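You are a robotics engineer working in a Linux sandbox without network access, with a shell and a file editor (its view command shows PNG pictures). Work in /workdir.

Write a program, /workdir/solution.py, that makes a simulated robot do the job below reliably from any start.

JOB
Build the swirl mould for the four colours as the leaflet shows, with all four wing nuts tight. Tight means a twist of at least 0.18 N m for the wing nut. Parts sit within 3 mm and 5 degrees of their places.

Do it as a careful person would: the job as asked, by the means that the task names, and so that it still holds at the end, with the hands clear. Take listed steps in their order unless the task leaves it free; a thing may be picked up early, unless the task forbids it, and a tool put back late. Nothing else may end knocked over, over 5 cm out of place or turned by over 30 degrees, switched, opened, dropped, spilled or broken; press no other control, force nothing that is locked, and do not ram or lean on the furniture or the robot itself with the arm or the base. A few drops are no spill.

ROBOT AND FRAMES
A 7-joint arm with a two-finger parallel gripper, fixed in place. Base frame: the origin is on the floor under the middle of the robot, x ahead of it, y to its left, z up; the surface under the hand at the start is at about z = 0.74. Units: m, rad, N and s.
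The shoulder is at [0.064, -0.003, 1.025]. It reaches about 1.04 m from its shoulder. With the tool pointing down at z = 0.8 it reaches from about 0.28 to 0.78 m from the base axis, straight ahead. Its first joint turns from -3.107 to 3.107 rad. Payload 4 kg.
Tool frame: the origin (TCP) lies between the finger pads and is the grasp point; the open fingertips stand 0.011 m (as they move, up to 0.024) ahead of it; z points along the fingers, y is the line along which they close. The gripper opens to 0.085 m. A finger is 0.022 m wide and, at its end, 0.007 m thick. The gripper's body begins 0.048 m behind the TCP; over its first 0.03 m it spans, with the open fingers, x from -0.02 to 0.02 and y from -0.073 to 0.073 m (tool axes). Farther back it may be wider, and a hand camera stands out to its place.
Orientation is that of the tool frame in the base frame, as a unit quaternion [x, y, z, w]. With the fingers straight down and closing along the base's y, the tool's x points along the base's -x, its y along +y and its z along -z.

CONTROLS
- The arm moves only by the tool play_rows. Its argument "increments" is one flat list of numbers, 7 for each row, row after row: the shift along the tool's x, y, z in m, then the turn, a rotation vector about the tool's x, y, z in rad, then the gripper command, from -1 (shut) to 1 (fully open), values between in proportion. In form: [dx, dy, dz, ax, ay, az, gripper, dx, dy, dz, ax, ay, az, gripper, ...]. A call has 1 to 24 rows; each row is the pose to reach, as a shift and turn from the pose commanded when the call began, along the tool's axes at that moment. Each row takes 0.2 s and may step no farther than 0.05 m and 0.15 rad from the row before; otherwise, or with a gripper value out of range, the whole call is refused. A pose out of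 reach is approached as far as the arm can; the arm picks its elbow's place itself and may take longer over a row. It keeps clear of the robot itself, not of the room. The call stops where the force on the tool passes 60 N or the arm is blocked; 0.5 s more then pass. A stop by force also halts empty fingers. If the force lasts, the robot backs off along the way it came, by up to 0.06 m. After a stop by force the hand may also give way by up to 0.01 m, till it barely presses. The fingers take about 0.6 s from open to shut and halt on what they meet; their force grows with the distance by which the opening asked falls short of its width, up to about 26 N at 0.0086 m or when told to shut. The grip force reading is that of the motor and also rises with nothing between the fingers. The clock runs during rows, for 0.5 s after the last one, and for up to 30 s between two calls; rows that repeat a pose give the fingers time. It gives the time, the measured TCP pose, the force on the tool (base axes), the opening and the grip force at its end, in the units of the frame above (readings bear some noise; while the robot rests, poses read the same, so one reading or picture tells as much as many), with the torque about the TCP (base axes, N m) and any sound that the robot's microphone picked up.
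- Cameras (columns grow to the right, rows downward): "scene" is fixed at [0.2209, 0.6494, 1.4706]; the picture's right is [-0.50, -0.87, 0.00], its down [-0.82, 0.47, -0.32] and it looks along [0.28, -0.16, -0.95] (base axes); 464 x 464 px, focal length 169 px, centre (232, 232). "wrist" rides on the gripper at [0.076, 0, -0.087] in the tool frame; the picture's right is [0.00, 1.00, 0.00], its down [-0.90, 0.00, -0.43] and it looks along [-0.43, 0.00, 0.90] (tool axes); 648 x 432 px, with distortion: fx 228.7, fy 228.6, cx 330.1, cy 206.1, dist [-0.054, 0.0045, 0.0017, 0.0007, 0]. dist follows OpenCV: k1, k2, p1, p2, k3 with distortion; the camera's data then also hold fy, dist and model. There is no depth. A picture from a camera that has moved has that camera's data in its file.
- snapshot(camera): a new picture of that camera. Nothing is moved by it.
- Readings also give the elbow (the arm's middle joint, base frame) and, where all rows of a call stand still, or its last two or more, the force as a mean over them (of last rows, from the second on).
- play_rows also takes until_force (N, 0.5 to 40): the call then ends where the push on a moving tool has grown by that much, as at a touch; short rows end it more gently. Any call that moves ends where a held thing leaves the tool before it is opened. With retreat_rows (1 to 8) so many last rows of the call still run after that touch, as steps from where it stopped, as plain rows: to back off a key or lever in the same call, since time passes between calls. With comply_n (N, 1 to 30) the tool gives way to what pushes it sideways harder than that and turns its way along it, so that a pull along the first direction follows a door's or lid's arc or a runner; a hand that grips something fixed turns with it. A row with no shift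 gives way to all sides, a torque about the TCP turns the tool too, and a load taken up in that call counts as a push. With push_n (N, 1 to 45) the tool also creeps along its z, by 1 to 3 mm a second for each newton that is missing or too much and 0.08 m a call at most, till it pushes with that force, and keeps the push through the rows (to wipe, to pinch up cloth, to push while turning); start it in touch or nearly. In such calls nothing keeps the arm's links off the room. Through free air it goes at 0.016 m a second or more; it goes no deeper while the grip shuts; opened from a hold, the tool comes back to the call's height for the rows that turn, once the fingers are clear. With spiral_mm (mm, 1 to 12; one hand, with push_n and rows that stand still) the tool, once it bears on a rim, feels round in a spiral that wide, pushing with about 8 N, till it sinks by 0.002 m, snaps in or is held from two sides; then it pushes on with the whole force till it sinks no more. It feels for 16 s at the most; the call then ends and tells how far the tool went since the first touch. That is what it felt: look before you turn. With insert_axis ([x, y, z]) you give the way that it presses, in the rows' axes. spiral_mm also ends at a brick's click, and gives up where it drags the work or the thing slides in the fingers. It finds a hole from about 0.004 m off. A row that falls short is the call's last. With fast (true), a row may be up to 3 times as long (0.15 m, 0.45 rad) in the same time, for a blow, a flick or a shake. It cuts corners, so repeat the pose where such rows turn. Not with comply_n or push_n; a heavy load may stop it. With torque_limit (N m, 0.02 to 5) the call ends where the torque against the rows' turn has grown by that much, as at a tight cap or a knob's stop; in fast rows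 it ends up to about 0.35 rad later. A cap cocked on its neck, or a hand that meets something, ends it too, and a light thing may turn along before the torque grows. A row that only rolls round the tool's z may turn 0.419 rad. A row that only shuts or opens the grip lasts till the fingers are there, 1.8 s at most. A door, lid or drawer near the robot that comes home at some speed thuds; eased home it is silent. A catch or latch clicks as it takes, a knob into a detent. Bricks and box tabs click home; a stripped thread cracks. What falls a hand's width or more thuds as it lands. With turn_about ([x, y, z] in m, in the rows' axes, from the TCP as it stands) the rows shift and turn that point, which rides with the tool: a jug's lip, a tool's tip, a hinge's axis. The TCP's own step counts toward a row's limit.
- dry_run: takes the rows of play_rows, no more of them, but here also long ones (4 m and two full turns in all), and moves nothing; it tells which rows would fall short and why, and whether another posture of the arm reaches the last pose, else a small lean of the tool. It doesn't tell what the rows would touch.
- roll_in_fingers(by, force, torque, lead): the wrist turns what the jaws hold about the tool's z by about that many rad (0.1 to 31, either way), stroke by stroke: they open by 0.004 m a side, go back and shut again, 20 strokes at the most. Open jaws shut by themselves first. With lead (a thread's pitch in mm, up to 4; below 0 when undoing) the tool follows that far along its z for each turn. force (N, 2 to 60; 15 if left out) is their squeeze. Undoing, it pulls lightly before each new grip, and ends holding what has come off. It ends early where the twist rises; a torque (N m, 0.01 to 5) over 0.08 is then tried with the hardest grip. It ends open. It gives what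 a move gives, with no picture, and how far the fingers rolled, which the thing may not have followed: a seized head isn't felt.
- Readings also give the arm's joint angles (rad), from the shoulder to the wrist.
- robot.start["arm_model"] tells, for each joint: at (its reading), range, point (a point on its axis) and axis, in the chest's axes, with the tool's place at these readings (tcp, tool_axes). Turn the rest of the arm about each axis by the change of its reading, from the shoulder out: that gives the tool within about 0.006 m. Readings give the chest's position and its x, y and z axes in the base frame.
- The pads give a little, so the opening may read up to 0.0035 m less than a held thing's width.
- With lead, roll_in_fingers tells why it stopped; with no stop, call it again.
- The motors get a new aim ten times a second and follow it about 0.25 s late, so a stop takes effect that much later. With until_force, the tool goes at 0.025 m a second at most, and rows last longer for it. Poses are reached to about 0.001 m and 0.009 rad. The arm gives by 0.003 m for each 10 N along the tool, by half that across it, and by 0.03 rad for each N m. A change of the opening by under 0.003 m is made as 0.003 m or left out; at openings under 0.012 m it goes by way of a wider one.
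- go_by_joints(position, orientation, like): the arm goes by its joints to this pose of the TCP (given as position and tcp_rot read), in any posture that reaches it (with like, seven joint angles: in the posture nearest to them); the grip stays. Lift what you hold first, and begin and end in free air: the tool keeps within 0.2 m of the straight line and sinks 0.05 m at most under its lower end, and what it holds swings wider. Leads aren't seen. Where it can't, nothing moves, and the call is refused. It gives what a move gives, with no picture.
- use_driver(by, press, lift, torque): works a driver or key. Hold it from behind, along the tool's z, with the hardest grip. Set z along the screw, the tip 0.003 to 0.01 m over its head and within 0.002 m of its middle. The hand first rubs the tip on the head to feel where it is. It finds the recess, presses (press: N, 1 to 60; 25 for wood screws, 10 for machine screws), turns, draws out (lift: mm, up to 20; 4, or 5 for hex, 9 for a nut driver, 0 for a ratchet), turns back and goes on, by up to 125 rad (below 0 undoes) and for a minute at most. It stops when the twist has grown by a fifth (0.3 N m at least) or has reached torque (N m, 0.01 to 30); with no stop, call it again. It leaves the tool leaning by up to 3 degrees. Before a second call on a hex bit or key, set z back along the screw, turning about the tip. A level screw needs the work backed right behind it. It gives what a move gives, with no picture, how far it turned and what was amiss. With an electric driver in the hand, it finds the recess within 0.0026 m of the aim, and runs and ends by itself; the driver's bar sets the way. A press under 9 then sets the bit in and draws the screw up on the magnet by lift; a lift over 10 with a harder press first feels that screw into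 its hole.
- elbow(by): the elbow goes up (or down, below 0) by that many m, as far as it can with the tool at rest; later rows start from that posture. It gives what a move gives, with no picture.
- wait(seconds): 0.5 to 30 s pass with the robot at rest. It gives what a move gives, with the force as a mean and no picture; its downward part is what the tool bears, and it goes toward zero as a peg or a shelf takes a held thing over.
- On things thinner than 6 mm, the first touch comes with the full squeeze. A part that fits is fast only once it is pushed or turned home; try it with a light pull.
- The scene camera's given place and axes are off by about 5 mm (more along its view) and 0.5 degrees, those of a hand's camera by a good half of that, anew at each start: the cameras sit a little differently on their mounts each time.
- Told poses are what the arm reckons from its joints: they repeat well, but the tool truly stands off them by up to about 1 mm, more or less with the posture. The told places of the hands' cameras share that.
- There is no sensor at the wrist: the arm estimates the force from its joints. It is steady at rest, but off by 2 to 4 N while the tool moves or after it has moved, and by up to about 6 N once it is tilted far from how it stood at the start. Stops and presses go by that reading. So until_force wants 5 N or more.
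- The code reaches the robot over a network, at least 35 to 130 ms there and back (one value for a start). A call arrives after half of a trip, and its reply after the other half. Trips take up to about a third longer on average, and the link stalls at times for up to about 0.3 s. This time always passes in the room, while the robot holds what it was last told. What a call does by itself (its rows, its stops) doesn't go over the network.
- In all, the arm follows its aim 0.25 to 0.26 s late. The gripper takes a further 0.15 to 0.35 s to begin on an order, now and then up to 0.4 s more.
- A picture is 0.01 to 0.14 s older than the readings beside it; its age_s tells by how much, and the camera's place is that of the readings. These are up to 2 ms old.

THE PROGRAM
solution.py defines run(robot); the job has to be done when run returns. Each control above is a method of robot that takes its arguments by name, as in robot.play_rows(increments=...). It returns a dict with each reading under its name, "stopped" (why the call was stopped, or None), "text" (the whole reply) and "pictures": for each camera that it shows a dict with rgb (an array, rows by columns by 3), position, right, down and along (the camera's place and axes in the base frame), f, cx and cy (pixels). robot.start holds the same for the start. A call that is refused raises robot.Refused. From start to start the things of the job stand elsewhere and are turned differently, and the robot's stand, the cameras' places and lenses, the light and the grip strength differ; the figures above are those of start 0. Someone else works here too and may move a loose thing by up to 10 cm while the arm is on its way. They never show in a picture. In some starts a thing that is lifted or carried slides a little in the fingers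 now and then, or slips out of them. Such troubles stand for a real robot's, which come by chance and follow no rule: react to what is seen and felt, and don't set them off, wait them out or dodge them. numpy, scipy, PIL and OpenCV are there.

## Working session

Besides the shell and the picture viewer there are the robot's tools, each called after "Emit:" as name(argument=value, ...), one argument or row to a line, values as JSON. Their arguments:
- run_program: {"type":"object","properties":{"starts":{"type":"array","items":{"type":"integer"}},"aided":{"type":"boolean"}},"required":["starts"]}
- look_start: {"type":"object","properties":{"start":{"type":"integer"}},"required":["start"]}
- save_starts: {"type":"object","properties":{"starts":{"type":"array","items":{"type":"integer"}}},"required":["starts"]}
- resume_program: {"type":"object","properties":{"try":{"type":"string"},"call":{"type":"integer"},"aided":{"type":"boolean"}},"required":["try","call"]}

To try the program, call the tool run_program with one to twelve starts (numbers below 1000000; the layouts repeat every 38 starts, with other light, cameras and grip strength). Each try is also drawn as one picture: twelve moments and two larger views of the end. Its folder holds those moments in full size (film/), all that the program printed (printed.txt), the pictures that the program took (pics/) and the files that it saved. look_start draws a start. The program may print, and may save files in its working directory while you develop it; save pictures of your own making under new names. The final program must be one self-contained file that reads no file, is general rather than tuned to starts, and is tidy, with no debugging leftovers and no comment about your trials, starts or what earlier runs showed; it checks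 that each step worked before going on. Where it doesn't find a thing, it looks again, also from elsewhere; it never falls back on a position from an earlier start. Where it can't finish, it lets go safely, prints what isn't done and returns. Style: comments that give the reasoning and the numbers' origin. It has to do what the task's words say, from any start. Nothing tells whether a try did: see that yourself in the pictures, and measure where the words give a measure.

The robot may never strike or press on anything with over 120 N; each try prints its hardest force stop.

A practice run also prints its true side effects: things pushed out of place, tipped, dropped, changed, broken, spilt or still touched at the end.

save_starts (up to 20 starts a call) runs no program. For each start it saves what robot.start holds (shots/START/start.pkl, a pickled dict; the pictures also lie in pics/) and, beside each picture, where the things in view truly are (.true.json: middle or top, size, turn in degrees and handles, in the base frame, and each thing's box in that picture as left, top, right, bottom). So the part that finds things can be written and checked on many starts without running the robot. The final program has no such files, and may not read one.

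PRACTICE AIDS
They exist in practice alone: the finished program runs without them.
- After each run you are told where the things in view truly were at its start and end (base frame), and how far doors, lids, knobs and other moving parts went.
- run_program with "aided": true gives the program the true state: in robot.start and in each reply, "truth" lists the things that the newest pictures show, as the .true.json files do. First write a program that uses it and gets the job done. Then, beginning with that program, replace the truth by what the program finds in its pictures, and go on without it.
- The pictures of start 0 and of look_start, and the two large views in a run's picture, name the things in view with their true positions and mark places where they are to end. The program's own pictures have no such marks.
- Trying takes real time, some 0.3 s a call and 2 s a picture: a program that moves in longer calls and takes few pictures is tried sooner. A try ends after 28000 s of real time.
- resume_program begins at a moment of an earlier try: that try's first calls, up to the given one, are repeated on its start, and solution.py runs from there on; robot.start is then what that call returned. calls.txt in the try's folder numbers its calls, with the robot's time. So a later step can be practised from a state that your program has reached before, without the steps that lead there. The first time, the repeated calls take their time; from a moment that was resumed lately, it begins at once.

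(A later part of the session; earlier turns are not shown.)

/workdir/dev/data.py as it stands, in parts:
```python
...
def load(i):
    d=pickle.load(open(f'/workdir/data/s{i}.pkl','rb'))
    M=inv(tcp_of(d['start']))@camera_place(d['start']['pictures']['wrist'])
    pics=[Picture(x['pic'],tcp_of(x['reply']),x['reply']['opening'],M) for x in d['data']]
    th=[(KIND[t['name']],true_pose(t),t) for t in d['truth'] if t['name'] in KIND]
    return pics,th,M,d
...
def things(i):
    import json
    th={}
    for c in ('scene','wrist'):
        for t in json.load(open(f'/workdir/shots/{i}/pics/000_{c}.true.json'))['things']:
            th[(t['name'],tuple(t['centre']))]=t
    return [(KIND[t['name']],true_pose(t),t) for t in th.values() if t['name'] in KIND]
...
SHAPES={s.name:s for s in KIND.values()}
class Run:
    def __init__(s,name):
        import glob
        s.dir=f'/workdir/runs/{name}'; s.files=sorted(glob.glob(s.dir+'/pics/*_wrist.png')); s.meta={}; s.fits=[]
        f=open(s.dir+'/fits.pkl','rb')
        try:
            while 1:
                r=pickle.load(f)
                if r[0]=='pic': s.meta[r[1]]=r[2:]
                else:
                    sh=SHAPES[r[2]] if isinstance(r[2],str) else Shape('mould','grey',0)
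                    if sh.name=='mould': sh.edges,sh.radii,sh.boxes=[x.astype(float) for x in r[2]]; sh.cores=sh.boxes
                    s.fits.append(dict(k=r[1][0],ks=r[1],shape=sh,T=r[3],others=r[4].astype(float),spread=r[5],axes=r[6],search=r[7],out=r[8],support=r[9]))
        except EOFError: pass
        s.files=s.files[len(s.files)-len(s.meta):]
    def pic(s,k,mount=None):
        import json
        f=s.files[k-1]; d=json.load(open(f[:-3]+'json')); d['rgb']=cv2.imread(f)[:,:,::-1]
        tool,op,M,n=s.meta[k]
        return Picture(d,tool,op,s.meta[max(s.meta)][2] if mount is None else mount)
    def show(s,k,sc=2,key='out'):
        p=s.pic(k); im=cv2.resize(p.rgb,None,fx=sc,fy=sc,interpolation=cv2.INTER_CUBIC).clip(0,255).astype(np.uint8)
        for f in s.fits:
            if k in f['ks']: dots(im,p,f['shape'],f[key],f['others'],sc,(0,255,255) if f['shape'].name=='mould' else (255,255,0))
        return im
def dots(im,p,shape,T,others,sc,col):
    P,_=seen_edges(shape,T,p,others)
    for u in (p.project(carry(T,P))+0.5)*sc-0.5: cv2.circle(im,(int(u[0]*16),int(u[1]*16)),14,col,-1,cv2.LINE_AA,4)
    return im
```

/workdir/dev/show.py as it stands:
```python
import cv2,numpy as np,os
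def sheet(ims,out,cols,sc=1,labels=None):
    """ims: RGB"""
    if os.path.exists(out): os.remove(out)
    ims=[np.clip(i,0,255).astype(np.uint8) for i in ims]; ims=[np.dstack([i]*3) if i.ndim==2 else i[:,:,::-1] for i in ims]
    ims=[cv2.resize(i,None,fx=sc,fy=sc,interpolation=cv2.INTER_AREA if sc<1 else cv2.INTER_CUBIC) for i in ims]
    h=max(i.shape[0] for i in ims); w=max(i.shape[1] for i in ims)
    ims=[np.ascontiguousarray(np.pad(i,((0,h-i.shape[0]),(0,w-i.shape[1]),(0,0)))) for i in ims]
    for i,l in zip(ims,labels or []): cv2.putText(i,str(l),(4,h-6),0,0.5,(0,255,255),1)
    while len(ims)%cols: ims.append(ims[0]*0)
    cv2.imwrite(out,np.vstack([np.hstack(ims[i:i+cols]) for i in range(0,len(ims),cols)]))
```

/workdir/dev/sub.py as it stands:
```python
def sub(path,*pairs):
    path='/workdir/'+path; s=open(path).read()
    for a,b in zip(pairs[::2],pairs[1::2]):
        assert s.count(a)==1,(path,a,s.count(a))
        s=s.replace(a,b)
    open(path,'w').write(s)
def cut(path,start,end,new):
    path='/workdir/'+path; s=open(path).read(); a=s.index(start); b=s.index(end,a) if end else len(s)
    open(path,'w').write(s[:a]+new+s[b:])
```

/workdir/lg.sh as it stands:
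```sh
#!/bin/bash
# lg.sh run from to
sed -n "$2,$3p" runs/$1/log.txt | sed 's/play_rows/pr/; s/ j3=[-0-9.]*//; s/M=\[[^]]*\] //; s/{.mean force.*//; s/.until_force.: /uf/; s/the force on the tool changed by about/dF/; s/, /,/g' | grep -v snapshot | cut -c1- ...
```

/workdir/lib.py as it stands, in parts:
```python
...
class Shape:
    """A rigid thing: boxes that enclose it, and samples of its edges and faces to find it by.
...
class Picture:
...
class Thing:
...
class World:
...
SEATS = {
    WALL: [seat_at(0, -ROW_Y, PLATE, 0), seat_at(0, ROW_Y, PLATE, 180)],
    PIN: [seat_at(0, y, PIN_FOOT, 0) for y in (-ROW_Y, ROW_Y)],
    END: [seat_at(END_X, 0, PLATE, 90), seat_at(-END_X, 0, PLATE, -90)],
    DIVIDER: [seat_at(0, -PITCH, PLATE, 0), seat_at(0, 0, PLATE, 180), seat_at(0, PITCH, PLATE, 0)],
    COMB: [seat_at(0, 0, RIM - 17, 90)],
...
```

Emit:
run_program(
  starts=[38,39,40,48],
  aided=true,
)

```text
start 38: the program ran to its end; ended at 1270 s after 646 calls; force stops 0; side effects: swirl bar0 is still touched; picture: runs/022_start38/film.png
truly, at the start (base frame, m): mould base middle [0.511, 0.451, 0.796], turned 126.0 degrees; brass pin middle [0.161, 0.432, 0.798], turned -52.0 degrees; brass pin middle [0.208, 0.469, 0.798], turned -52.0 degrees; long mould wall middle [0.077, 0.659, 0.782], turned 15.0 degrees; long mould wall middle [0.215, 0.617, 0.783], turned 45.0 degrees; slotted mould end middle [0.155, 0.504, 0.783], turned 38.0 degrees; slotted mould end middle [0.273, 0.596, 0.783], turned 38.0 degrees; divider middle [0.642, 0.13, 0.796], turned 45.0 degrees; divider middle [0.669, 0.103, 0.796], turned -135.0 degrees; divider middle [0.696, 0.076, 0.796], turned 45.0 degrees; spacer comb middle [0.342, 0.305, 0.754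], turned 164.0 degrees; clamp bar middle [0.605, 0.266, 0.76], turned -45.0 degrees; clamp bar middle [0.651, 0.22, 0.76], turned -45.0 degrees; wing nut middle [0.391, 0.164, 0.747], turned 158.0 degrees; wing nut middle [0.466, 0.27, 0.747], turned -92.0 degrees; mould wall board middle [0.193, 0.577, 0.756], turned -52.0 degrees
truly, at the end (base frame, m): mould base middle [0.493, 0.432, 0.796], turned 131.0 degrees; long mould wall middle [0.531, 0.466, 0.795], turned 131.0 degrees; long mould wall middle [0.453, 0.397, 0.795], turned -49.0 degrees; slotted mould end middle [0.565, 0.349, 0.795], turned 42.0 degrees; divider middle [0.508, 0.446, 0.808], turned 131.0 degrees; divider middle [0.492, 0.432, 0.808], turned -49.0 degrees; divider middle [0.476, 0.418, 0.808], turned 131.0 degrees; spacer comb middle [0.493, 0.432, 0.828], turned -139.0 degrees; clamp bar middle [-0.062, 0.588, 1.012], turned -75.0 degrees; clamp bar middle [0.576, 0.337, 0.834], turned -49.0 degrees; wing nut middle [0.07, 0.559, 0.758], turned 90.0 degrees; mould wall board middle [0.193, 0.577, 0.756], turned -52.0 degrees
Looking again, since the mould is not where it was.
Looking again, since the mould is not where it was.
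Looking again, since the mould is not in sight.
Looking again, since the mould is not in sight.
Looking again, since the mould is not in sight.
Looking again, since the mould is not in sight.
Looking again, since the mould is not in sight.
Looking again, since the mould is not in sight.
Looking again, since the mould is not in sight.
Looking again, since the mould is not in sight.

start 39: the program ran to its end; ended at 1346 s after 666 calls; force stops 0; side effects: none; picture: runs/022_start39/film.png
truly, at the start (base frame, m): mould base middle [0.504, 0.521, 0.796], turned -40.0 degrees; brass pin middle [0.191, 0.493, 0.798], turned -44.0 degrees; brass pin middle [0.233, 0.536, 0.798], turned -44.0 degrees; long mould wall middle [0.07, 0.76, 0.78], turned -93.0 degrees; long mould wall middle [0.182, 0.662, 0.783], turned 46.0 degrees; slotted mould end middle [0.176, 0.563, 0.783], turned 46.0 degrees; slotted mould end middle [0.281, 0.67, 0.783], turned 46.0 degrees; divider middle [0.642, 0.201, 0.796], turned 45.0 degrees; divider middle [0.669, 0.174, 0.796], turned -135.0 degrees; divider middle [0.696, 0.147, 0.796], turned 45.0 degrees; spacer comb middle [0.32, 0.625, 0.762], turned 46.0 degrees; clamp bar middle [0.605, 0.336, 0.76], turned -45.0 degrees; clamp bar middle [0.651, 0.29, 0.76], turned -45.0 degrees; wing nut middle [0.393, 0.229, 0.747], turned 34.0 degrees; wing nut middle [0.586, 0.221, 0.755], turned 174.0 degrees; wing nut middle [0.351, 0.492, 0.747], turned 133.0 degrees
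truly, at the end (base frame, m): mould base middle [0.454, 0.47, 0.796], turned -40.0 degrees; long mould wall middle [0.488, 0.51, 0.795], turned 140.0 degrees; long mould wall middle [0.42, 0.43, 0.795], turned -40.0 degrees; divider middle [0.467, 0.486, 0.808], turned 140.0 degrees; divider middle [0.454, 0.47, 0.808], turned -40.0 degrees; divider middle [0.441, 0.455, 0.808], turned 140.0 degrees; spacer comb middle [0.455, 0.471, 0.828], turned 50.0 degrees; clamp bar middle [0.593, 0.349, 0.758], turned -45.0 degrees; clamp bar middle [0.551, 0.39, 0.834], turned -40.0 degrees; wing nut middle [0.587, 0.221, 0.755], turned 174.0 degrees; divider board middle [0.623, 0.22, 0.753], turned -45.0 degrees
Looking again, since the fingers missed the nut.
Looking again, since the arm did not get where it should (it fell short).
Looking again, since the fingers missed the bar.
Looking again, since no bar is found that can be taken.
Looking again, since no bar is found that can be taken.
Looking again, since no bar is found that can be taken.
Looking again, since no bar is found that can be taken.
Looking again, since no bar is found that can be taken.
Looking again, since the mould is not in sight.
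Looking again, since the mould is not in sight.

start 40: the program ran to its end; ended at 994 s after 544 calls; force stops 0; side effects: swirl end1 is still touched; picture: runs/022_start40/film.png
truly, at the start (base frame, m): mould base middle [0.473, 0.371, 0.796], turned -40.0 degrees; brass pin middle [0.164, 0.36, 0.798], turned -42.0 degrees; brass pin middle [0.205, 0.404, 0.798], turned -42.0 degrees; long mould wall middle [0.112, 0.64, 0.782], turned -154.0 degrees; long mould wall middle [0.149, 0.529, 0.783], turned 48.0 degrees; slotted mould end middle [0.147, 0.43, 0.783], turned 48.0 degrees; slotted mould end middle [0.247, 0.541, 0.783], turned 48.0 degrees; divider middle [0.642, 0.059, 0.796], turned 45.0 degrees; divider middle [0.669, 0.032, 0.796], turned -135.0 degrees; divider middle [0.696, 0.006, 0.796], turned 45.0 degrees; spacer comb middle [0.29, 0.46, 0.762], turned -137.0 degrees; clamp bar middle [0.605, 0.195, 0.76], turned -45.0 degrees; clamp bar middle [0.651, 0.149, 0.76], turned -45.0 degrees; wing nut middle [0.417, 0.114, 0.747], turned 71.0 degrees; wing nut middle [0.563, -0.087, 0.747], turned 169.0 degrees; mould wall board middle [0.171, 0.509, 0.756], turned -42.0 degrees
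truly, at the end (base frame, m): mould base middle [0.473, 0.371, 0.796], turned -40.0 degrees; long mould wall middle [0.507, 0.41, 0.795], turned -40.0 degrees; long mould wall middle [0.44, 0.331, 0.795], turned -40.0 degrees; slotted mould end middle [0.147, 0.43, 0.783], turned 48.0 degrees; slotted mould end middle [-0.069, 0.577, 1.016], turned 12.0 degrees; divider middle [0.642, 0.059, 0.796], turned 45.0 degrees; divider middle [0.669, 0.032, 0.796], turned -135.0 degrees; divider middle [0.696, 0.006, 0.796], turned 45.0 degrees; spacer comb middle [0.655, -0.173, 0.754], turned 120.0 degrees; clamp bar middle [0.605, 0.195, 0.76], turned -45.0 degrees; clamp bar middle [0.651, 0.149, 0.76], turned -45.0 degrees; wing nut middle [0.563, -0.087, 0.747], turned 169.0 degrees; mould wall board middle [0.171, 0.509, 0.756], turned -42.0 degrees
Looking again, since the end does not go in.
Looking again, since the end does not go in.
Looking again, since the mould is not where it was.
Looking again, since the mould is not in sight.
Looking again, since the mould is not in sight.
Looking again, since the mould is not in sight.
Looking again, since the mould is not in sight.
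Looking again, since the mould is not in sight.
Looking again, since the arm did not get where it should (it fell short).
Looking again, since the mould is not in sight.

start 48: the program ran to its end; ended at 874 s after 376 calls; force stops 0; side effects: none; picture: runs/022_start48/film.png
truly, at the start (base frame, m): mould base middle [0.503, 0.377, 0.796], turned -38.0 degrees; brass pin middle [0.22, 0.386, 0.798], turned -46.0 degrees; brass pin middle [0.263, 0.428, 0.798], turned -46.0 degrees; long mould wall middle [0.17, 0.603, 0.783], turned 44.0 degrees; long mould wall middle [0.207, 0.542, 0.783], turned -146.0 degrees; slotted mould end middle [0.207, 0.457, 0.783], turned 44.0 degrees; slotted mould end middle [0.315, 0.561, 0.783], turned 44.0 degrees; divider middle [0.677, 0.095, 0.796], turned 45.0 degrees; divider middle [0.704, 0.068, 0.796], turned -135.0 degrees; divider middle [0.731, 0.041, 0.796], turned 45.0 degrees; spacer comb middle [0.07, 0.583, 0.751], turned 48.0 degrees; clamp bar middle [0.641, 0.23, 0.76], turned -45.0 degrees; clamp bar middle [0.687, 0.184, 0.76], turned -45.0 degrees; wing nut middle [0.439, 0.154, 0.747], turned 143.0 degrees; wing nut middle [0.329, 0.31, 0.747], turned 125.0 degrees; mould wall board middle [0.236, 0.534, 0.756], turned -46.0 degrees
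truly, at the end (base frame, m): mould base middle [0.504, 0.376, 0.796], turned -38.0 degrees; brass pin middle [0.22, 0.386, 0.798], turned -46.0 degrees; brass pin middle [0.263, 0.428, 0.798], turned -46.0 degrees; long mould wall middle [0.368, 0.554, 0.763], turned 45.0 degrees; long mould wall middle [0.536, 0.417, 0.795], turned 142.0 degrees; slotted mould end middle [0.207, 0.457, 0.783], turned 44.0 degrees; slotted mould end middle [0.28, 0.546, 0.786], turned 44.0 degrees; divider middle [0.677, 0.095, 0.796], turned 45.0 degrees; divider middle [0.704, 0.068, 0.796], turned -135.0 degrees; divider middle [0.731, 0.041, 0.796], turned 45.0 degrees; spacer comb middle [0.07, 0.583, 0.751], turned 48.0 degrees; clamp bar middle [0.641, 0.23, 0.76], turned -45.0 degrees; clamp bar middle [0.687, 0.184, 0.76], turned -45.0 degrees; wing nut middle [0.329, 0.31, 0.747], turned 125.0 degrees; mould wall board middle [0.236, 0.535, 0.756], turned -46.0 degrees; swirl mould leaflet middle [0.735, 0.561, 0.873], turned -45.0 degrees
Looking again, since the arm did not get where it should (stopped in row 24: the arm was blocked (arm near the robot's body); the commanded pose is now the measured one).
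Looking again, since the arm did not get where it should (stopped in row 14: the held thing left the tool; the commanded pose is now the measured one).
Looking again, since no wall is found that can be taken.
Looking again, since no wall is found that can be taken.
Looking again, since no wall is found that can be taken.
Looking again, since no wall is found that can be taken.
Looking again, since no wall is found that can be taken.
Looking again, since no wall is found that can be taken.
Looking again, since no wall is found that can be taken.
Looking again, since no wall is found that can be taken.
```

```bash
cd /workdir; for s in 38 39 40 48; do echo "--- $s"; grep -n '^===' runs/022_start$s/log.txt | grep -v 'STEP\|ROUND' | cut -c1-150 | sed 's/=== //' | head -52; done
```

```text
--- 38
32:STOCK complete
40:holds wall 23 err=[-0.0, -0.1, 0.0] tilt 0/0 yaw 45.0/45.2
41:take wall lean 0 0 w 0.02 open 0.042 0.042 cost 0.0
73:haul [0.024 0.084]
74:take wall lean 0 0 w 0.02 open 0.042 0.042 cost 0.0
88:BACK call 63 Trouble('the mould is not where it was')
122:STOCK complete
124:haul [0.005 0.017]
125:take wall lean 0 0 w 0.02 open 0.042 0.042 cost 0.0
147:holds nut 64 err=[-0.0, -0.3, 0.3] tilt 90/90 yaw -92.0/-92.5
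148:take nut lean 30 42 w 0.0346 open 0.0566 0.0566 cost 1.44
158:set_down [70.6, 559.8, 750.3] [14.1, 14.1, 89.2]
169:haul [0.005 0.   ]
170:take wall lean 0 0 w 0.02 open 0.042 0.042 cost 0.0
193:holds wall 24 err=[0.8, -0.6, 1.5] tilt 6/7 yaw 15.0/14.6
194:take wall lean 14 10 w 0.02 open 0.042 0.042 cost 0.12
258:holds pin 120 err=[1.9, -0.8, 0.0] tilt 0/0 yaw -52.0/-118.6
259:take pin lean 0 0 w 0.01 open 0.032 0.032 cost 0.0
307:holds pin 120 err=[0.8, -1.5, 0.0] tilt 0/0 yaw -52.0/0.8
308:take pin lean 10 10 w 0.01 open 0.032 0.032 cost 0.06
355:holds end 34 err=[0.7, -0.4, 0.0] tilt 0/0 yaw 38.0/38.0
356:take end lean 0 0 w 0.012 open 0.034 0.034 cost 0.0
404:holds end 59 err=[0.2, -0.8, 0.0] tilt 0/0 yaw 38.0/37.9
405:take end lean 0 0 w 0.012 open 0.034 0.034 cost 0.11
457:holds divider 38 err=[-0.7, -0.6, 0.0] tilt 0/0 yaw -135.0/-135.0
458:take divider lean 0 0 w 0.003 open 0.025 0.025 cost -0.0
507:holds divider 24 err=[0.1, 0.1, 0.0] tilt 0/0 yaw 45.0/45.0
508:take divider lean 0 0 w 0.003 open 0.025 0.025 cost -0.0
556:holds divider 24 err=[0.4, 1.5, 0.0] tilt 0/0 yaw 45.0/45.1
557:take divider lean 10 10 w 0.003 open 0.025 0.025 cost 0.06
605:holds comb 66 err=[-0.3, 0.7, 0.0] tilt 0/0 yaw 164.0/164.6
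606:take comb lean 0 0 w 0.022 open 0.044 0.036 cost 0.24
655:holds bar 390 err=[0.2, -0.3, 0.0] tilt 0/0 yaw -45.0/-134.9
656:take bar lean 0 0 w 0.03 open 0.052 0.052 cost -0.01
701:holds bar 80 err=[0.1, -0.5, 0.0] tilt 0/0 yaw -45.0/45.1
702:take bar lean 20 18 w 0.03 open 0.044 0.052 cost 1.47
720:BACK call 408 Trouble('the mould is not where it was')
751:BACK call 437 Trouble('the mould is not in sight')
783:BACK call 467 Trouble('the mould is not in sight')
815:BACK call 497 Trouble('the mould is not in sight')
846:BACK call 526 Trouble('the mould is not in sight')
877:BACK call 555 Trouble('the mould is not in sight')
910:BACK call 586 Trouble('the mould is not in sight')
941:BACK call 615 Trouble('the mould is not in sight')
972:BACK call 644 Trouble('the mould is not in sight')
974:BACK call 645 None
--- 39
32:STOCK complete
41:holds nut 52 err=[-0.8, -0.6, 0.3] tilt 90/90 yaw 133.0/133.3
42:take nut lean 10 10 w 0.0346 open 0.0566 0.0566 cost 0.22
49:BACK call 41 Trouble('the fingers missed the nut')
82:STOCK complete
90:holds wall 27 err=[-0.3, -0.1, 0.0] tilt 0/0 yaw 46.0/45.7
91:take wall lean 0 0 w 0.02 open 0.042 0.042 cost 0.0
119:BACK call 95 Trouble('the arm did not get where it should (it fell short)')
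150:STOCK complete
182:haul [0.075 0.   ]
183:take wall lean 0 0 w 0.02 open 0.042 0.042 cost 0.0
206:holds wall 7 err=[0.2, -0.1, 0.8] tilt 3/3 yaw -93.0/-93.1
207:take wall lean 18 20 w 0.02 open 0.042 0.042 cost 0.25
249:holds pin 120 err=[1.6, -0.9, 0.0] tilt 0/0 yaw -44.0/179.5
250:take pin lean 0 0 w 0.01 open 0.032 0.032 cost 0.0
296:holds pin 120 err=[0.4, -0.3, 0.0] tilt 0/0 yaw -44.0/-90.5
297:take pin lean 10 10 w 0.01 open 0.032 0.032 cost 0.06
344:holds end 26 err=[-0.1, 0.7, 0.0] tilt 0/0 yaw 46.0/45.5
345:take end lean 10 10 w 0.012 open 0.034 0.034 cost 0.06
392:holds end 49 err=[-0.2, 0.3, 0.0] tilt 0/0 yaw 46.0/45.5
393:take end lean 0 0 w 0.012 open 0.034 0.034 cost 0.27
446:holds divider 36 err=[-0.3, -0.3, 0.0] tilt 0/0 yaw -135.0/-135.0
447:take divider lean 0 0 w 0.003 open 0.025 0.025 cost 0.0
495:holds divider 24 err=[0.3, 0.2, 0.0] tilt 0/0 yaw 45.0/45.0
496:take divider lean 0 0 w 0.003 open 0.025 0.025 cost 0.0
544:holds divider 20 err=[0.2, 0.4, 0.0] tilt 0/0 yaw 45.0/44.9
545:take divider lean 10 10 w 0.003 open 0.025 0.025 cost 0.06
601:holds comb 42 err=[0.1, 0.2, 0.0] tilt 0/0 yaw 46.0/45.6
602:take comb lean 0 0 w 0.022 open 0.044 0.036 cost 0.24
649:holds bar 390 err=[0.6, 0.4, 0.0] tilt 0/0 yaw -45.0/-135.0
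650:take bar lean 0 1 w 0.03 open 0.052 0.052 cost 0.0
693:holds bar 16 err=[0.6, 0.3, 0.0] tilt 0/0 yaw -45.0/-134.9
694:take bar lean 0 3 w 0.03 open 0.044 0.052 cost 1.05
701:BACK call 401 Trouble('the fingers missed the bar')
736:STOCK complete
744:holds bar 0 err=[0.9, -0.2, -2.4] tilt 24/9 yaw -45.0/-135.0
745:BACK call 439 Trouble('no bar is found that can be taken')
782:STOCK complete
790:holds bar 0 err=[0.3, -0.7, -2.8] tilt 24/9 yaw -45.0/-135.0
791:BACK call 479 Trouble('no bar is found that can be taken')
828:STOCK complete
836:holds bar 0 err=[0.4, -0.7, -2.9] tilt 24/8 yaw -45.0/-135.0
837:BACK call 519 Trouble('no bar is found that can be taken')
874:STOCK complete
882:holds bar 0 err=[-0.6, 0.6, 1.4] tilt 24/16 yaw -45.0/-135.0
883:BACK call 559 Trouble('no bar is found that can be taken')
920:STOCK complete
928:holds bar 0 err=[-0.3, -0.3, -0.2] tilt 24/23 yaw -45.0/-134.9
929:BACK call 599 Trouble('no bar is found that can be taken')
968:BACK call 636 Trouble('the mould is not in sight')
998:BACK call 664 Trouble('the mould is not in sight')
1000:BACK call 665 None
--- 40
33:STOCK complete
41:holds comb 42 err=[0.3, 0.2, 0.0] tilt 0/0 yaw -137.0/42.7
42:take comb lean 0 0 w 0.022 open 0.044 0.044 cost 0.0
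50:set_down [655.2, -173.5, 740.0] [0.0, 0.0, 120.0]
69:holds wall 43 err=[0.3, 0.0, 0.0] tilt 0/0 yaw 48.0/47.9
70:take wall lean 0 0 w 0.02 open 0.042 0.042 cost 0.0
109:holds wall 31 err=[1.0, 0.1, 1.1] tilt 7/7 yaw -154.0/26.3
110:take wall lean 7 0 w 0.02 open 0.042 0.042 cost 0.05
153:holds pin 120 err=[-0.9, -0.0, 0.0] tilt 0/0 yaw -42.0/160.1
154:take pin lean 0 0 w 0.01 open 0.032 0.032 cost 0.0
203:holds pin 120 err=[0.6, 0.1, 0.0] tilt 0/0 yaw -42.0/0.0
204:take pin lean 0 0 w 0.01 open 0.032 0.032 cost 0.0
250:holds end 38 err=[0.7, -0.1, 0.0] tilt 0/0 yaw 48.0/47.8
251:take end lean 0 0 w 0.012 open 0.034 0.034 cost 0.0
356:BACK call 203 Trouble('the end does not go in')
393:STOCK complete
503:BACK call 284 Trouble('the end does not go in')
540:STOCK complete
601:BACK call 343 Trouble('the mould is not where it was')
633:BACK call 373 Trouble('the mould is not in sight')
664:BACK call 402 Trouble('the mould is not in sight')
699:BACK call 435 Trouble('the mould is not in sight')
730:BACK call 464 Trouble('the mould is not in sight')
763:BACK call 495 Trouble('the mould is not in sight')
784:BACK call 514 Trouble('the arm did not get where it should (it fell short)')
814:BACK call 542 Trouble('the mould is not in sight')
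816:BACK call 543 None
--- 48
20:BACK call 18 Trouble("the arm did not get where it should (stopped in row 24: the arm was blocked (arm near the robot's body); the commanded po
53:STOCK complete
61:holds wall 35 err=[0.5, -1.2, 0.0] tilt 0/0 yaw 44.0/44.1
62:take wall lean 0 0 w 0.02 open 0.042 0.042 cost 0.0
72:BACK call 62 Trouble('the arm did not get where it should (stopped in row 14: the held thing left the tool; the commanded pose is now the measu
102:STOCK end:1
110:holds wall 43 err=[0.3, -1.0, 0.0] tilt 0/0 yaw -146.0/-145.9
111:take wall lean 0 0 w 0.02 open 0.042 0.042 cost 0.0
150:holds wall 0 err=[0.8, -1.4, -0.4] tilt 99/81 yaw 45.0/45.4
151:BACK call 118 Trouble('no wall is found that can be taken')
186:STOCK end:1
194:holds wall 0 err=[0.8, -1.1, -0.6] tilt 99/81 yaw 45.0/45.4
195:BACK call 156 Trouble('no wall is found that can be taken')
228:STOCK end:1
236:holds wall 0 err=[0.6, -1.3, -0.4] tilt 99/81 yaw 45.0/45.4
237:BACK call 192 Trouble('no wall is found that can be taken')
270:STOCK end:1
278:holds wall 0 err=[0.8, -0.9, -0.6] tilt 99/81 yaw 45.0/45.3
279:BACK call 228 Trouble('no wall is found that can be taken')
312:STOCK end:1
320:holds wall 0 err=[0.6, -1.4, -0.1] tilt 99/81 yaw 45.0/45.4
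321:BACK call 264 Trouble('no wall is found that can be taken')
353:STOCK end:1
361:holds wall 0 err=[0.8, -1.0, -0.3] tilt 99/81 yaw 45.0/45.3
362:BACK call 299 Trouble('no wall is found that can be taken')
395:STOCK end:1
403:holds wall 0 err=[0.8, -1.1, -0.0] tilt 99/81 yaw 45.0/45.4
404:BACK call 335 Trouble('no wall is found that can be taken')
438:STOCK end:1
446:holds wall 0 err=[0.6, -1.3, 0.1] tilt 99/81 yaw 45.0/45.4
447:BACK call 372 Trouble('no wall is found that can be taken')
451:BACK call 375 None
```

```bash
cd /workdir; ./lg.sh 022_start38 73 90 170; echo; ./lg.sh 022_start38 695 721 170; echo; ./lg.sh 022_start39 42 50 170; ./lg.sh 022_start39 112 120 170; ./lg.sh 022_start39 694 702 170
```

```text
=== haul [0.024 0.084]
=== take wall lean 0 0 w 0.02 open 0.042 0.042 cost 0.0
#53 pr 24  t=118.8 p=[0.4689,0.4197,0.8973] F=[2.5,1.1,-0.4] op=0.042 ff=0.1  
#54 pr 10  t=121.4 p=[0.4687,0.4206,0.8832] F=[-0.4,0.9,-1.2] op=0.0417 ff=0.0  
#55 elbow 0 {'by': 0.2} t=123.1 p=[0.4683,0.4204,0.8837] F=[-0.3,1.6,1.5] op=0.0417 ff=0.0  {'out of reach,approached as far as the arm can': 'row 1'}
   fit wall p22 n=104 s=0.90 d=[1.6,0.1,0.1] [0.0,-0.0,0.1]
#57 pr 1  t=124.0 p=[0.4694,0.4193,0.8587] F=[-0.3,0.9,1.1] op=0.042 ff=0.2  
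#58 pr 6 {uf7} t=126.1 p=[0.4698,0.4191,0.8238] F=[0.8,0.7,1.7] op=0.0417 ff=0.0  
#59 pr 5  t=128.3 p=[0.4698,0.4191,0.8241] F=[0.8,0.3,1.2] op=0.0201 ff=25.7  
#60 pr 4 {uf25} t=130.1 p=[0.4576,0.3993,0.8238] F=[1.1,5.8,1.9] op=0.0201 ff=25.8  
#61 pr 5  t=132.6 p=[0.4576,0.3991,0.8238] F=[-0.4,2.0,1.8] op=0.042 ff=0.0  
#62 pr 4  t=134.0 p=[0.4572,0.3972,0.8835] F=[1.9,-0.3,-1.1] op=0.042 ff=0.0  
   fit mould p23 n=160 s=0.22 d=[1.9,-4.0,0.1] [-0.0,0.0,0.2]
=== BACK call 63 Trouble('the mould is not where it was')
#64 pr 5  t=135.8 p=[0.4574,0.3971,0.8837] F=[1.9,-0.3,-1.0] op=0.0417 ff=0.1  
#65 pr 4  t=137.2 p=[0.4571,0.3967,0.9437] F=[0.4,0.9,0.1] op=0.042 ff=0.1  

#394 elbow 0 {'by': 0.2} t=718.9 p=[0.6046,0.2663,0.9039] F=[0.3,0.1,0.6] op=0.0852 ff=0.1  {'out of reach,approached as far as the arm can': 'row 1'}
#396 pr 24  t=724.5 p=[0.6046,0.2655,0.9042] F=[-0.1,-0.3,-0.3] op=0.0852 ff=0.1  
#397 pr 2  t=725.5 p=[0.6045,0.2658,0.9044] F=[1.3,0.4,-0.7] op=0.0852 ff=0.1  
   fit bar p128 n=280 s=0.70 d=[-0.0,-0.0,0.0] [-0.0,-0.0,-0.0]
=== holds bar 80 err=[0.1,-0.5,0.0] tilt 0/0 yaw -45.0/45.1
=== take bar lean 20 18 w 0.03 open 0.044 0.052 cost 1.47
#399 pr 22  t=731.8 p=[0.5609,0.221,0.8402] F=[0.0,0.2,0.3] op=0.044 ff=0.0  
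   fit bar p130 n=104 s=0.86 d=[-0.2,-0.3,0.0] [-0.0,0.0,0.0]
#401 pr 1  t=732.7 p=[0.5669,0.2265,0.816] F=[0.1,0.9,0.2] op=0.044 ff=0.0  
#402 pr 6 {uf7} t=734.8 p=[0.5752,0.236,0.7831] F=[-0.7,0.6,-0.1] op=0.044 ff=0.0  
#403 pr 5  t=736.8 p=[0.5751,0.2356,0.7833] F=[0.0,0.9,0.0] op=0.0299 ff=25.5  
#404 pr 4  t=738.2 p=[0.5751,0.2353,0.8193] F=[1.8,-0.6,-1.2] op=0.0299 ff=24.9  
#405 pr 16  t=742.3 p=[0.375,0.4977,0.9021] F=[0.8,0.9,-0.8] op=0.0299 ff=25.9  
   fit bar p131 n=104 s=0.81 d=[0.2,-0.3,-0.0] [-0.0,0.0,0.4]
   fit bar p131 n=104 s=0.83 d=[0.4,-0.3,-0.0] [-0.0,0.6,0.3]
   fit mould p131 n=924 s=0.59 d=[-0.8,-0.2,-2.0] [0.0,-0.0,-0.5]
#407 pr 1  t=743.3 p=[0.3756,0.4986,0.8867] F=[-0.6,2.3,-0.7] op=0.0299 ff=26.0  
   fit bar p132 n=104 s=0.80 d=[0.2,-0.3,-0.0] [0.0,0.0,0.4]
   fit bar p132 n=104 s=0.83 d=[0.3,-0.3,-0.1] [-0.0,0.5,0.3]
   fit mould p132 n=883 s=0.25 d=[1.6,0.3,-0.5] [-0.0,-0.0,-1.0]
=== BACK call 408 Trouble('the mould is not where it was')
#409 pr 5  t=745.3 p=[0.3753,0.4987,0.9605] F=[1.2,1.5,-2.5] op=0.0299 ff=25.7  

=== take nut lean 10 10 w 0.0346 open 0.0566 0.0566 cost 0.22
#37 pr 23  t=93.4 p=[0.3437,0.4858,0.8264] F=[0.8,-1.2,-0.1] op=0.0571 ff=0.0  
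   fit nut p16 n=151 s=0.60 d=[0.2,0.0,-0.2] [0.0,-0.7,0.0]
#39 pr 1  t=94.3 p=[0.3475,0.4885,0.8019] F=[-0.8,-0.1,-0.6] op=0.0571 ff=0.1  
#40 pr 6 {uf7} t=96.4 p=[0.3512,0.4921,0.7676] F=[-0.5,-0.9,0.6] op=0.0571 ff=0.1  
#41 pr 5  t=98.8 p=[0.3513,0.4924,0.7673] F=[-0.3,-1.3,0.4] op=0.0 ff=25.6  
=== BACK call 41 Trouble('the fingers missed the nut')
#42 pr 5  t=101.0 p=[0.3513,0.4924,0.7673] F=[-0.4,-1.3,0.3] op=0.0564 ff=0.1  
   fit wall p34 n=60 s=0.73 d=[0.3,0.1,-1.4] [-0.0,0.2,-0.1]
   fit wall p34 n=60 s=0.78 d=[-0.8,0.0,-2.9] [-0.0,0.6,-0.0]
#92 pr 14 {uf7} t=208.3 p=[0.4708,0.482,0.8266] F=[0.3,0.8,-0.6] op=0.0199 ff=31.9 stopped in row 14: the force on the tool changed by as much as was asked; the commanded
#93 pr 1 {uf7} t=209.1 p=[0.4709,0.4821,0.8266] F=[-0.4,-0.2,4.3] op=0.0199 ff=31.6  
#94 pr 1 {uf7} t=210.4 p=[0.4707,0.4818,0.8266] F=[0.1,0.2,-0.1] op=0.0199 ff=31.9 stopped in row 1: the force on the tool changed by as much as was asked; the commanded 
#95 pr 9  t=212.8 p=[0.47,0.4812,0.9241] F=[0.1,-0.5,-4.6] op=0.0199 ff=32.2  
=== BACK call 95 Trouble('the arm did not get where it should (it fell short)')
#96 pr 5  t=214.4 p=[0.4492,0.4575,0.959] F=[0.4,0.7,-4.0] op=0.0199 ff=31.6  
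=== take bar lean 0 3 w 0.03 open 0.044 0.052 cost 1.05
#397 pr 21  t=748.8 p=[0.6298,0.3604,0.847] F=[-0.7,-1.5,-0.2] op=0.0439 ff=0.1  
   fit bar p138 n=116 s=0.82 d=[-0.2,0.4,-0.0] [0.0,-0.0,0.0]
#399 pr 1  t=750.5 p=[0.6293,0.3606,0.8213] F=[-0.8,-0.3,0.2] op=0.0439 ff=0.0  
#400 pr 6 {uf7} t=753.2 p=[0.6297,0.3604,0.7881] F=[-0.4,-0.8,0.7] op=0.0439 ff=0.0  
#401 pr 5  t=756.2 p=[0.6296,0.3606,0.7879] F=[-0.1,-1.7,2.1] op=0.0 ff=25.6  
=== BACK call 401 Trouble('the fingers missed the bar')
#402 pr 5  t=758.4 p=[0.6297,0.3609,0.7869] F=[-0.4,-1.3,-0.3] op=0.0439 ff=0.0  
```

```bash
cd /workdir; ./lg.sh 022_start48 1 22 200; ./lg.sh 022_start48 62 74 200; echo; ./lg.sh 022_start40 244 285 150
```

```text
=== ROUND call 0
#1 pr 7  t=2.0 p=[0.3235,0.3268,1.0581] F=[-0.6,-0.4,-0.5] op=0.0852 ff=0.1  
#4 pr 15  t=5.8 p=[0.4804,-0.0036,1.0494] F=[0.2,0.4,0.2] op=0.0852 ff=0.0  
#5 elbow 0 {'by': 0.2} t=6.7 p=[0.4803,-0.0035,1.0496] F=[0.3,0.4,0.2] op=0.0852 ff=0.0  {'out of reach,approached as far as the arm can': 'row 1'}
#7 pr 9  t=9.1 p=[0.4538,0.1455,1.0501] F=[-0.7,0.0,0.0] op=0.0852 ff=0.0  
#9 pr 9  t=11.5 p=[0.3765,0.2765,1.0504] F=[-0.4,0.4,-2.4] op=0.0852 ff=0.1  
#11 pr 9  t=13.9 p=[0.258,0.3708,1.05] F=[1.0,-0.8,-1.2] op=0.0852 ff=0.1  
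#13 pr 9  t=16.3 p=[0.1139,0.4171,1.0502] F=[-0.1,-1.2,1.2] op=0.0852 ff=0.1  
#15 pr 9  t=18.7 p=[-0.0372,0.4092,1.0503] F=[1.3,0.8,-0.6] op=0.0852 ff=0.1  
#16 elbow 0 {'by': 0.2} t=19.8 p=[-0.0373,0.4091,1.0503] F=[1.1,0.6,-0.5] op=0.0852 ff=0.0  {'out of reach,approached as far as the arm can': 'row 1'}
#18 pr 24  t=25.3 p=[-0.0638,0.503,1.0514] F=[-0.2,-0.7,-0.2] op=0.0852 ff=0.1 stopped in row 24: the arm was blocked (arm near the robot's body); the commanded pose is  {'stops so far': 1}
=== BACK call 18 Trouble("the arm did not get where it should (stopped in row 24: the arm was blocked (arm near the robot's body); the commanded pose is now the measured one)")
#19 pr 1  t=26.1 p=[-0.0637,0.5029,1.0511] F=[-0.1,-0.8,-0.2] op=0.0852 ff=0.0  {'stops so far': 1}
=== ROUND call 19
=== take wall lean 0 0 w 0.02 open 0.042 0.042 cost 0.0
#55 pr 12  t=112.2 p=[0.1704,0.6022,0.8705] F=[1.6,-0.8,0.9] op=0.0424 ff=0.0  {'stops so far': 1}
#56 elbow 0 {'by': 0.2} t=113.3 p=[0.1709,0.6022,0.8706] F=[0.7,-0.2,0.0] op=0.0424 ff=0.0  {'out of reach,approached as far as the arm can': 'row 1','stops so far': 1}
   fit wall p22 n=111 s=0.94 d=[0.5,-0.2,0.0] [-0.0,-0.1,-0.0]
#58 pr 1  t=114.1 p=[0.1708,0.6024,0.8464] F=[0.2,0.7,0.9] op=0.0424 ff=0.1  {'stops so far': 1}
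#59 pr 6 {uf7} t=116.1 p=[0.1705,0.6021,0.8114] F=[-0.3,-1.3,-0.3] op=0.0424 ff=0.1  {'stops so far': 1}
#60 pr 5  t=118.0 p=[0.171,0.6022,0.8114] F=[0.9,1.7,-0.4] op=0.02 ff=32.6  {'stops so far': 1}
#61 pr 4  t=119.5 p=[0.1707,0.6016,0.8463] F=[0.1,-0.3,-3.8] op=0.02 ff=33.0  {'stops so far': 1}
#62 pr 22  t=122.8 p=[0.4169,0.513,0.9382] F=[-1.4,1.3,0.5] op=0.0 ff=25.6 stopped in row 14: the held thing left the tool; the commanded pose is now the measured on {'stops so far': 1}
=== BACK call 62 Trouble('the arm did not get where it should (stopped in row 14: the held thing left the tool; the commanded pose is now the measured one)')
#63 pr 3  t=124.1 p=[0.403,0.4928,0.9593] F=[-1.1,1.2,1.1] op=0.0 ff=25.6  {'stops so far': 1}
=== ROUND call 63

#151 pr 13  t=298.7 p=[0.2465,0.541,0.8781] F=[0.1,0.1,0.0] op=0.0853 ff=0.0  
#153 pr 24  t=304.3 p=[0.2477,0.5405,0.8772] F=[0.2,2.1,-0.7] op=0.0853 ff=0.0  
#154 pr 2  t=305.3 p=[0.2475,0.5405,0.8773] F=[1.1,0.3,-1.2] op=0.0853 ff=0.0  
   fit end p50 n=299 s=0.74 d=[0.0,-0.0,0.0] [-0.0,0.0,-0.0]
=== holds end 38 err=[0.7,-0.1,0.0] tilt 0/0 yaw 48.0/47.8
=== take end lean 0 0 w 0.012 open 0.034 0.034 cost 0.0
#156 pr 21  t=311.1 p=[0.2475,0.5401,0.8767] F=[-0.4,0.2,-0.4] op=0.0346 ff=0.0  
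   fit end p52 n=64 s=0.98 d=[-0.5,-0.0,0.0] [0.0,-0.0,0.1]
#158 pr 1  t=312.1 p=[0.2476,0.5406,0.8522] F=[0.6,-1.6,0.6] op=0.0346 ff=0.1  
#159 pr 6 {uf7} t=314.2 p=[0.2477,0.5407,0.8164] F=[2.3,0.0,0.3] op=0.0346 ff=0.1  
#160 pr 5  t=316.2 p=[0.2476,0.5407,0.8167] F=[2.1,-0.2,1.0] op=0.0119 ff=41.4  
#161 pr 4  t=317.7 p=[0.2477,0.5404,0.8523] F=[0.5,-1.6,-1.5] op=0.0119 ff=41.8  
#162 pr 18  t=321.9 p=[0.5577,0.2996,0.9216] F=[0.7,-0.6,-0.6] op=0.0119 ff=41.3  
   fit end p53 n=96 s=0.73 d=[-0.1,0.0,-0.2] [0.1,-0.0,0.0]
   fit end p53 n=96 s=0.71 d=[-0.2,0.1,-0.4] [0.2,-0.3,0.0]
   fit mould p53 n=502 s=0.73 d=[-0.2,-0.3,0.2] [0.0,-0.0,0.1]
   fit wall p53 n=159 s=0.68 d=[0.3,0.2,-0.0] [-0.0,-0.0,-0.0]
   fit wall p53 n=142 s=0.87 d=[-0.0,-0.0,0.0] [-0.0,-0.0,-0.1]
#164 pr 1  t=323.0 p=[0.558,0.2996,0.9058] F=[-0.1,-0.5,-1.1] op=0.0119 ff=41.9  
   fit end p54 n=96 s=0.54 d=[-0.1,-0.0,-0.1] [0.1,-0.1,-0.0]
   fit end p54 n=96 s=0.57 d=[-0.1,-0.0,-0.4] [0.1,-0.2,-0.0]
   fit mould p54 n=496 s=0.75 d=[0.3,-0.2,-0.3] [0.0,0.0,0.0]
   fit wall p54 n=156 s=0.71 d=[0.3,0.3,-0.0] [-0.0,0.0,0.1]
   fit wall p54 n=148 s=0.81 d=[-0.3,0.0,0.0] [-0.0,-0.0,-0.1]
#166 pr 1  t=324.1 p=[0.5579,0.2996,0.9057] F=[-0.1,-0.7,-1.0] op=0.0119 ff=42.1  
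#167 pr 3 {uf7} t=325.5 p=[0.5587,0.3007,0.8988] F=[1.3,-0.9,0.3] op=0.0119 ff=41.9 stopped in row 3: the force on the tool changed by as much as was 
#168 pr 1  t=326.3 p=[0.5576,0.2998,0.9052] F=[-0.7,-1.3,-2.0] op=0.0119 ff=41.9  
   fit end p55 n=96 s=0.59 d=[-0.1,-0.0,-0.1] [0.1,-0.1,-0.0]
   fit end p55 n=96 s=0.55 d=[-0.0,-0.0,-0.4] [0.1,-0.4,-0.0]
   fit mould p55 n=501 s=0.75 d=[-0.5,0.3,-0.1] [0.0,-0.0,-0.0]
   fit wall p55 n=156 s=0.72 d=[0.3,0.3,-0.0] [-0.0,-0.0,0.0]
   fit wall p55 n=147 s=0.84 d=[-0.3,0.0,0.0] [-0.0,-0.0,-0.0]
#170 pr 3 {uf7} t=327.9 p=[0.5586,0.3002,0.8987] F=[0.7,-0.2,1.5] op=0.0119 ff=41.8 stopped in row 3: the force on the tool changed by as much as was 
#171 pr 1  t=328.8 p=[0.557,0.2992,0.9053] F=[1.0,0.0,-1.5] op=0.0119 ff=41.8  
   fit end p56 n=96 s=0.59 d=[-0.2,-0.0,-0.2] [0.0,-0.1,0.0]
```

```bash
cd /workdir/dev; export OMP_NUM_THREADS=1; python - <<'EOF'
from sub import *
cut('dev/data.py','class Run:','def dots','''class Run:
    def __init__(s,name):
        import glob
        s.dir=f'/workdir/runs/{name}'; s.files=sorted(glob.glob(s.dir+'/pics/*_wrist.png')); s.meta={}; s.fits=[]; s.states={}; s.truth={}
        f=open(s.dir+'/fits.pkl','rb')
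        try:
            while 1:
                r=pickle.load(f)
                if r[0]=='pic': s.meta[r[1]]=r[2:6]; s.truth[r[1]]=r[6] if len(r)>6 else []
                elif r[0]=='state': s.states[r[1]]=dict(r[3],tag=r[2])
                else:
                    sh=SHAPES[r[2]] if isinstance(r[2],str) else Shape('mould','grey',0)
                    if sh.name=='mould': sh.edges,sh.radii,sh.boxes=[x.astype(float) for x in r[2]]; sh.cores=sh.boxes
                    s.fits.append(dict(k=r[1][0],ks=r[1],shape=sh,T=r[3],others=r[4].astype(float),spread=r[5],axes=r[6],search=r[7],out=r[8],support=r[9]))
        except EOFError: pass
        s.files=s.files[len(s.files)-len(s.meta):]
    def pic(s,k,mount=None):
        import json
        f=s.files[k-1]; d=json.load(open(f[:-3]+'json')); d['rgb']=cv2.imread(f)[:,:,::-1]
        tool,op,M,n=s.meta[k]
        p=Picture(d,tool,op,s.meta[max(s.meta)][2] if mount is None else mount); p.k=k
        return p
    def between(s,a,b): return [k for k,m in s.meta.items() if a<m[3]<=b]
    def world(s,n):
        d=s.states[n]['world']; w=World(d['table']); w.cloth=d['cloth']; w.keep_out=d['keep_out']
        for n,T,k,tight,cl in d['things']:
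            t=Thing(SHAPES[n],T); t.seat=None if k is None else np.eye(4) if k<0 else SEATS[SHAPES[n]][k]; t.tight=tight; t.cleared=cl; w.things.append(t)
        return w
    def show(s,k,sc=2,key='out'):
        p=s.pic(k); im=cv2.resize(p.rgb,None,fx=sc,fy=sc,interpolation=cv2.INTER_CUBIC).clip(0,255).astype(np.uint8)
        for f in s.fits:
            if k in f['ks']: dots(im,p,f['shape'],f[key],f['others'],sc,(0,255,255) if f['shape'].name=='mould' else (255,255,0))
        return im
''')
EOF
cat > tmp.py <<'EOF'
from data import *
r=Run('022_start48'); q=Run('022_start39'); s=Run('022_start38')
print(len(r.files),len(r.meta))
sc=cv2.imread(sorted(__import__('glob').glob(r.dir+'/pics/*scene.png'))[-1])[:,:,::-1]
sheet([sc[:432],r.pic(7).rgb,q.show(16,1),q.pic(17).rgb,s.show(131,1),s.show(132,1)],'/workdir/v/a.png',2)
for k in range(14,30): print(k,[(t['centre'],t['tilt']) for t in q.truth[k] if t['name']=='wing nut'])
EOF
python tmp.py | awk '!s[$0]++' | cut -c1-200 | head -12; grep -m2 -o "stopped in row [0-9]*: the force.*" ../runs/015_start0/log.txt | cut -c1-250; grep -h "^ *9[2-5]" ../runs/022_start39/calls.txt | cut -c1-250
```

```text
142 142
14 [([0.393, 0.229, 0.747], 90), ([0.351, 0.492, 0.747], 90), ([0.345, 0.299, 0.747], 90)]
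15 [([0.351, 0.492, 0.747], 90)]
16 [([0.393, 0.229, 0.747], 90), ([0.351, 0.492, 0.747], 90)]
17 [([0.275, 0.445, 0.746], 117)]
18 [([0.275, 0.445, 0.746], 117), ([0.345, 0.299, 0.747], 90)]
19 [([0.393, 0.229, 0.747], 90), ([0.275, 0.445, 0.746], 117), ([0.345, 0.299, 0.747], 90)]
20 [([0.393, 0.229, 0.747], 90), ([0.586, 0.221, 0.755], 90), ([0.275, 0.445, 0.746], 117)]
21 [([0.393, 0.229, 0.747], 90), ([0.586, 0.221, 0.755], 90), ([0.275, 0.445, 0.746], 117), ([0.345, 0.299, 0.747], 90)]
22 [([0.393, 0.229, 0.747], 90), ([0.586, 0.221, 0.755], 90), ([0.345, 0.299, 0.747], 90)]
23 []
24 [([0.393, 0.229, 0.747], 90), ([0.586, 0.221, 0.755], 90)]
92 208.3 s play_rows
93 209.1 s play_rows
94 210.4 s play_rows
95 212.8 s play_rows
```

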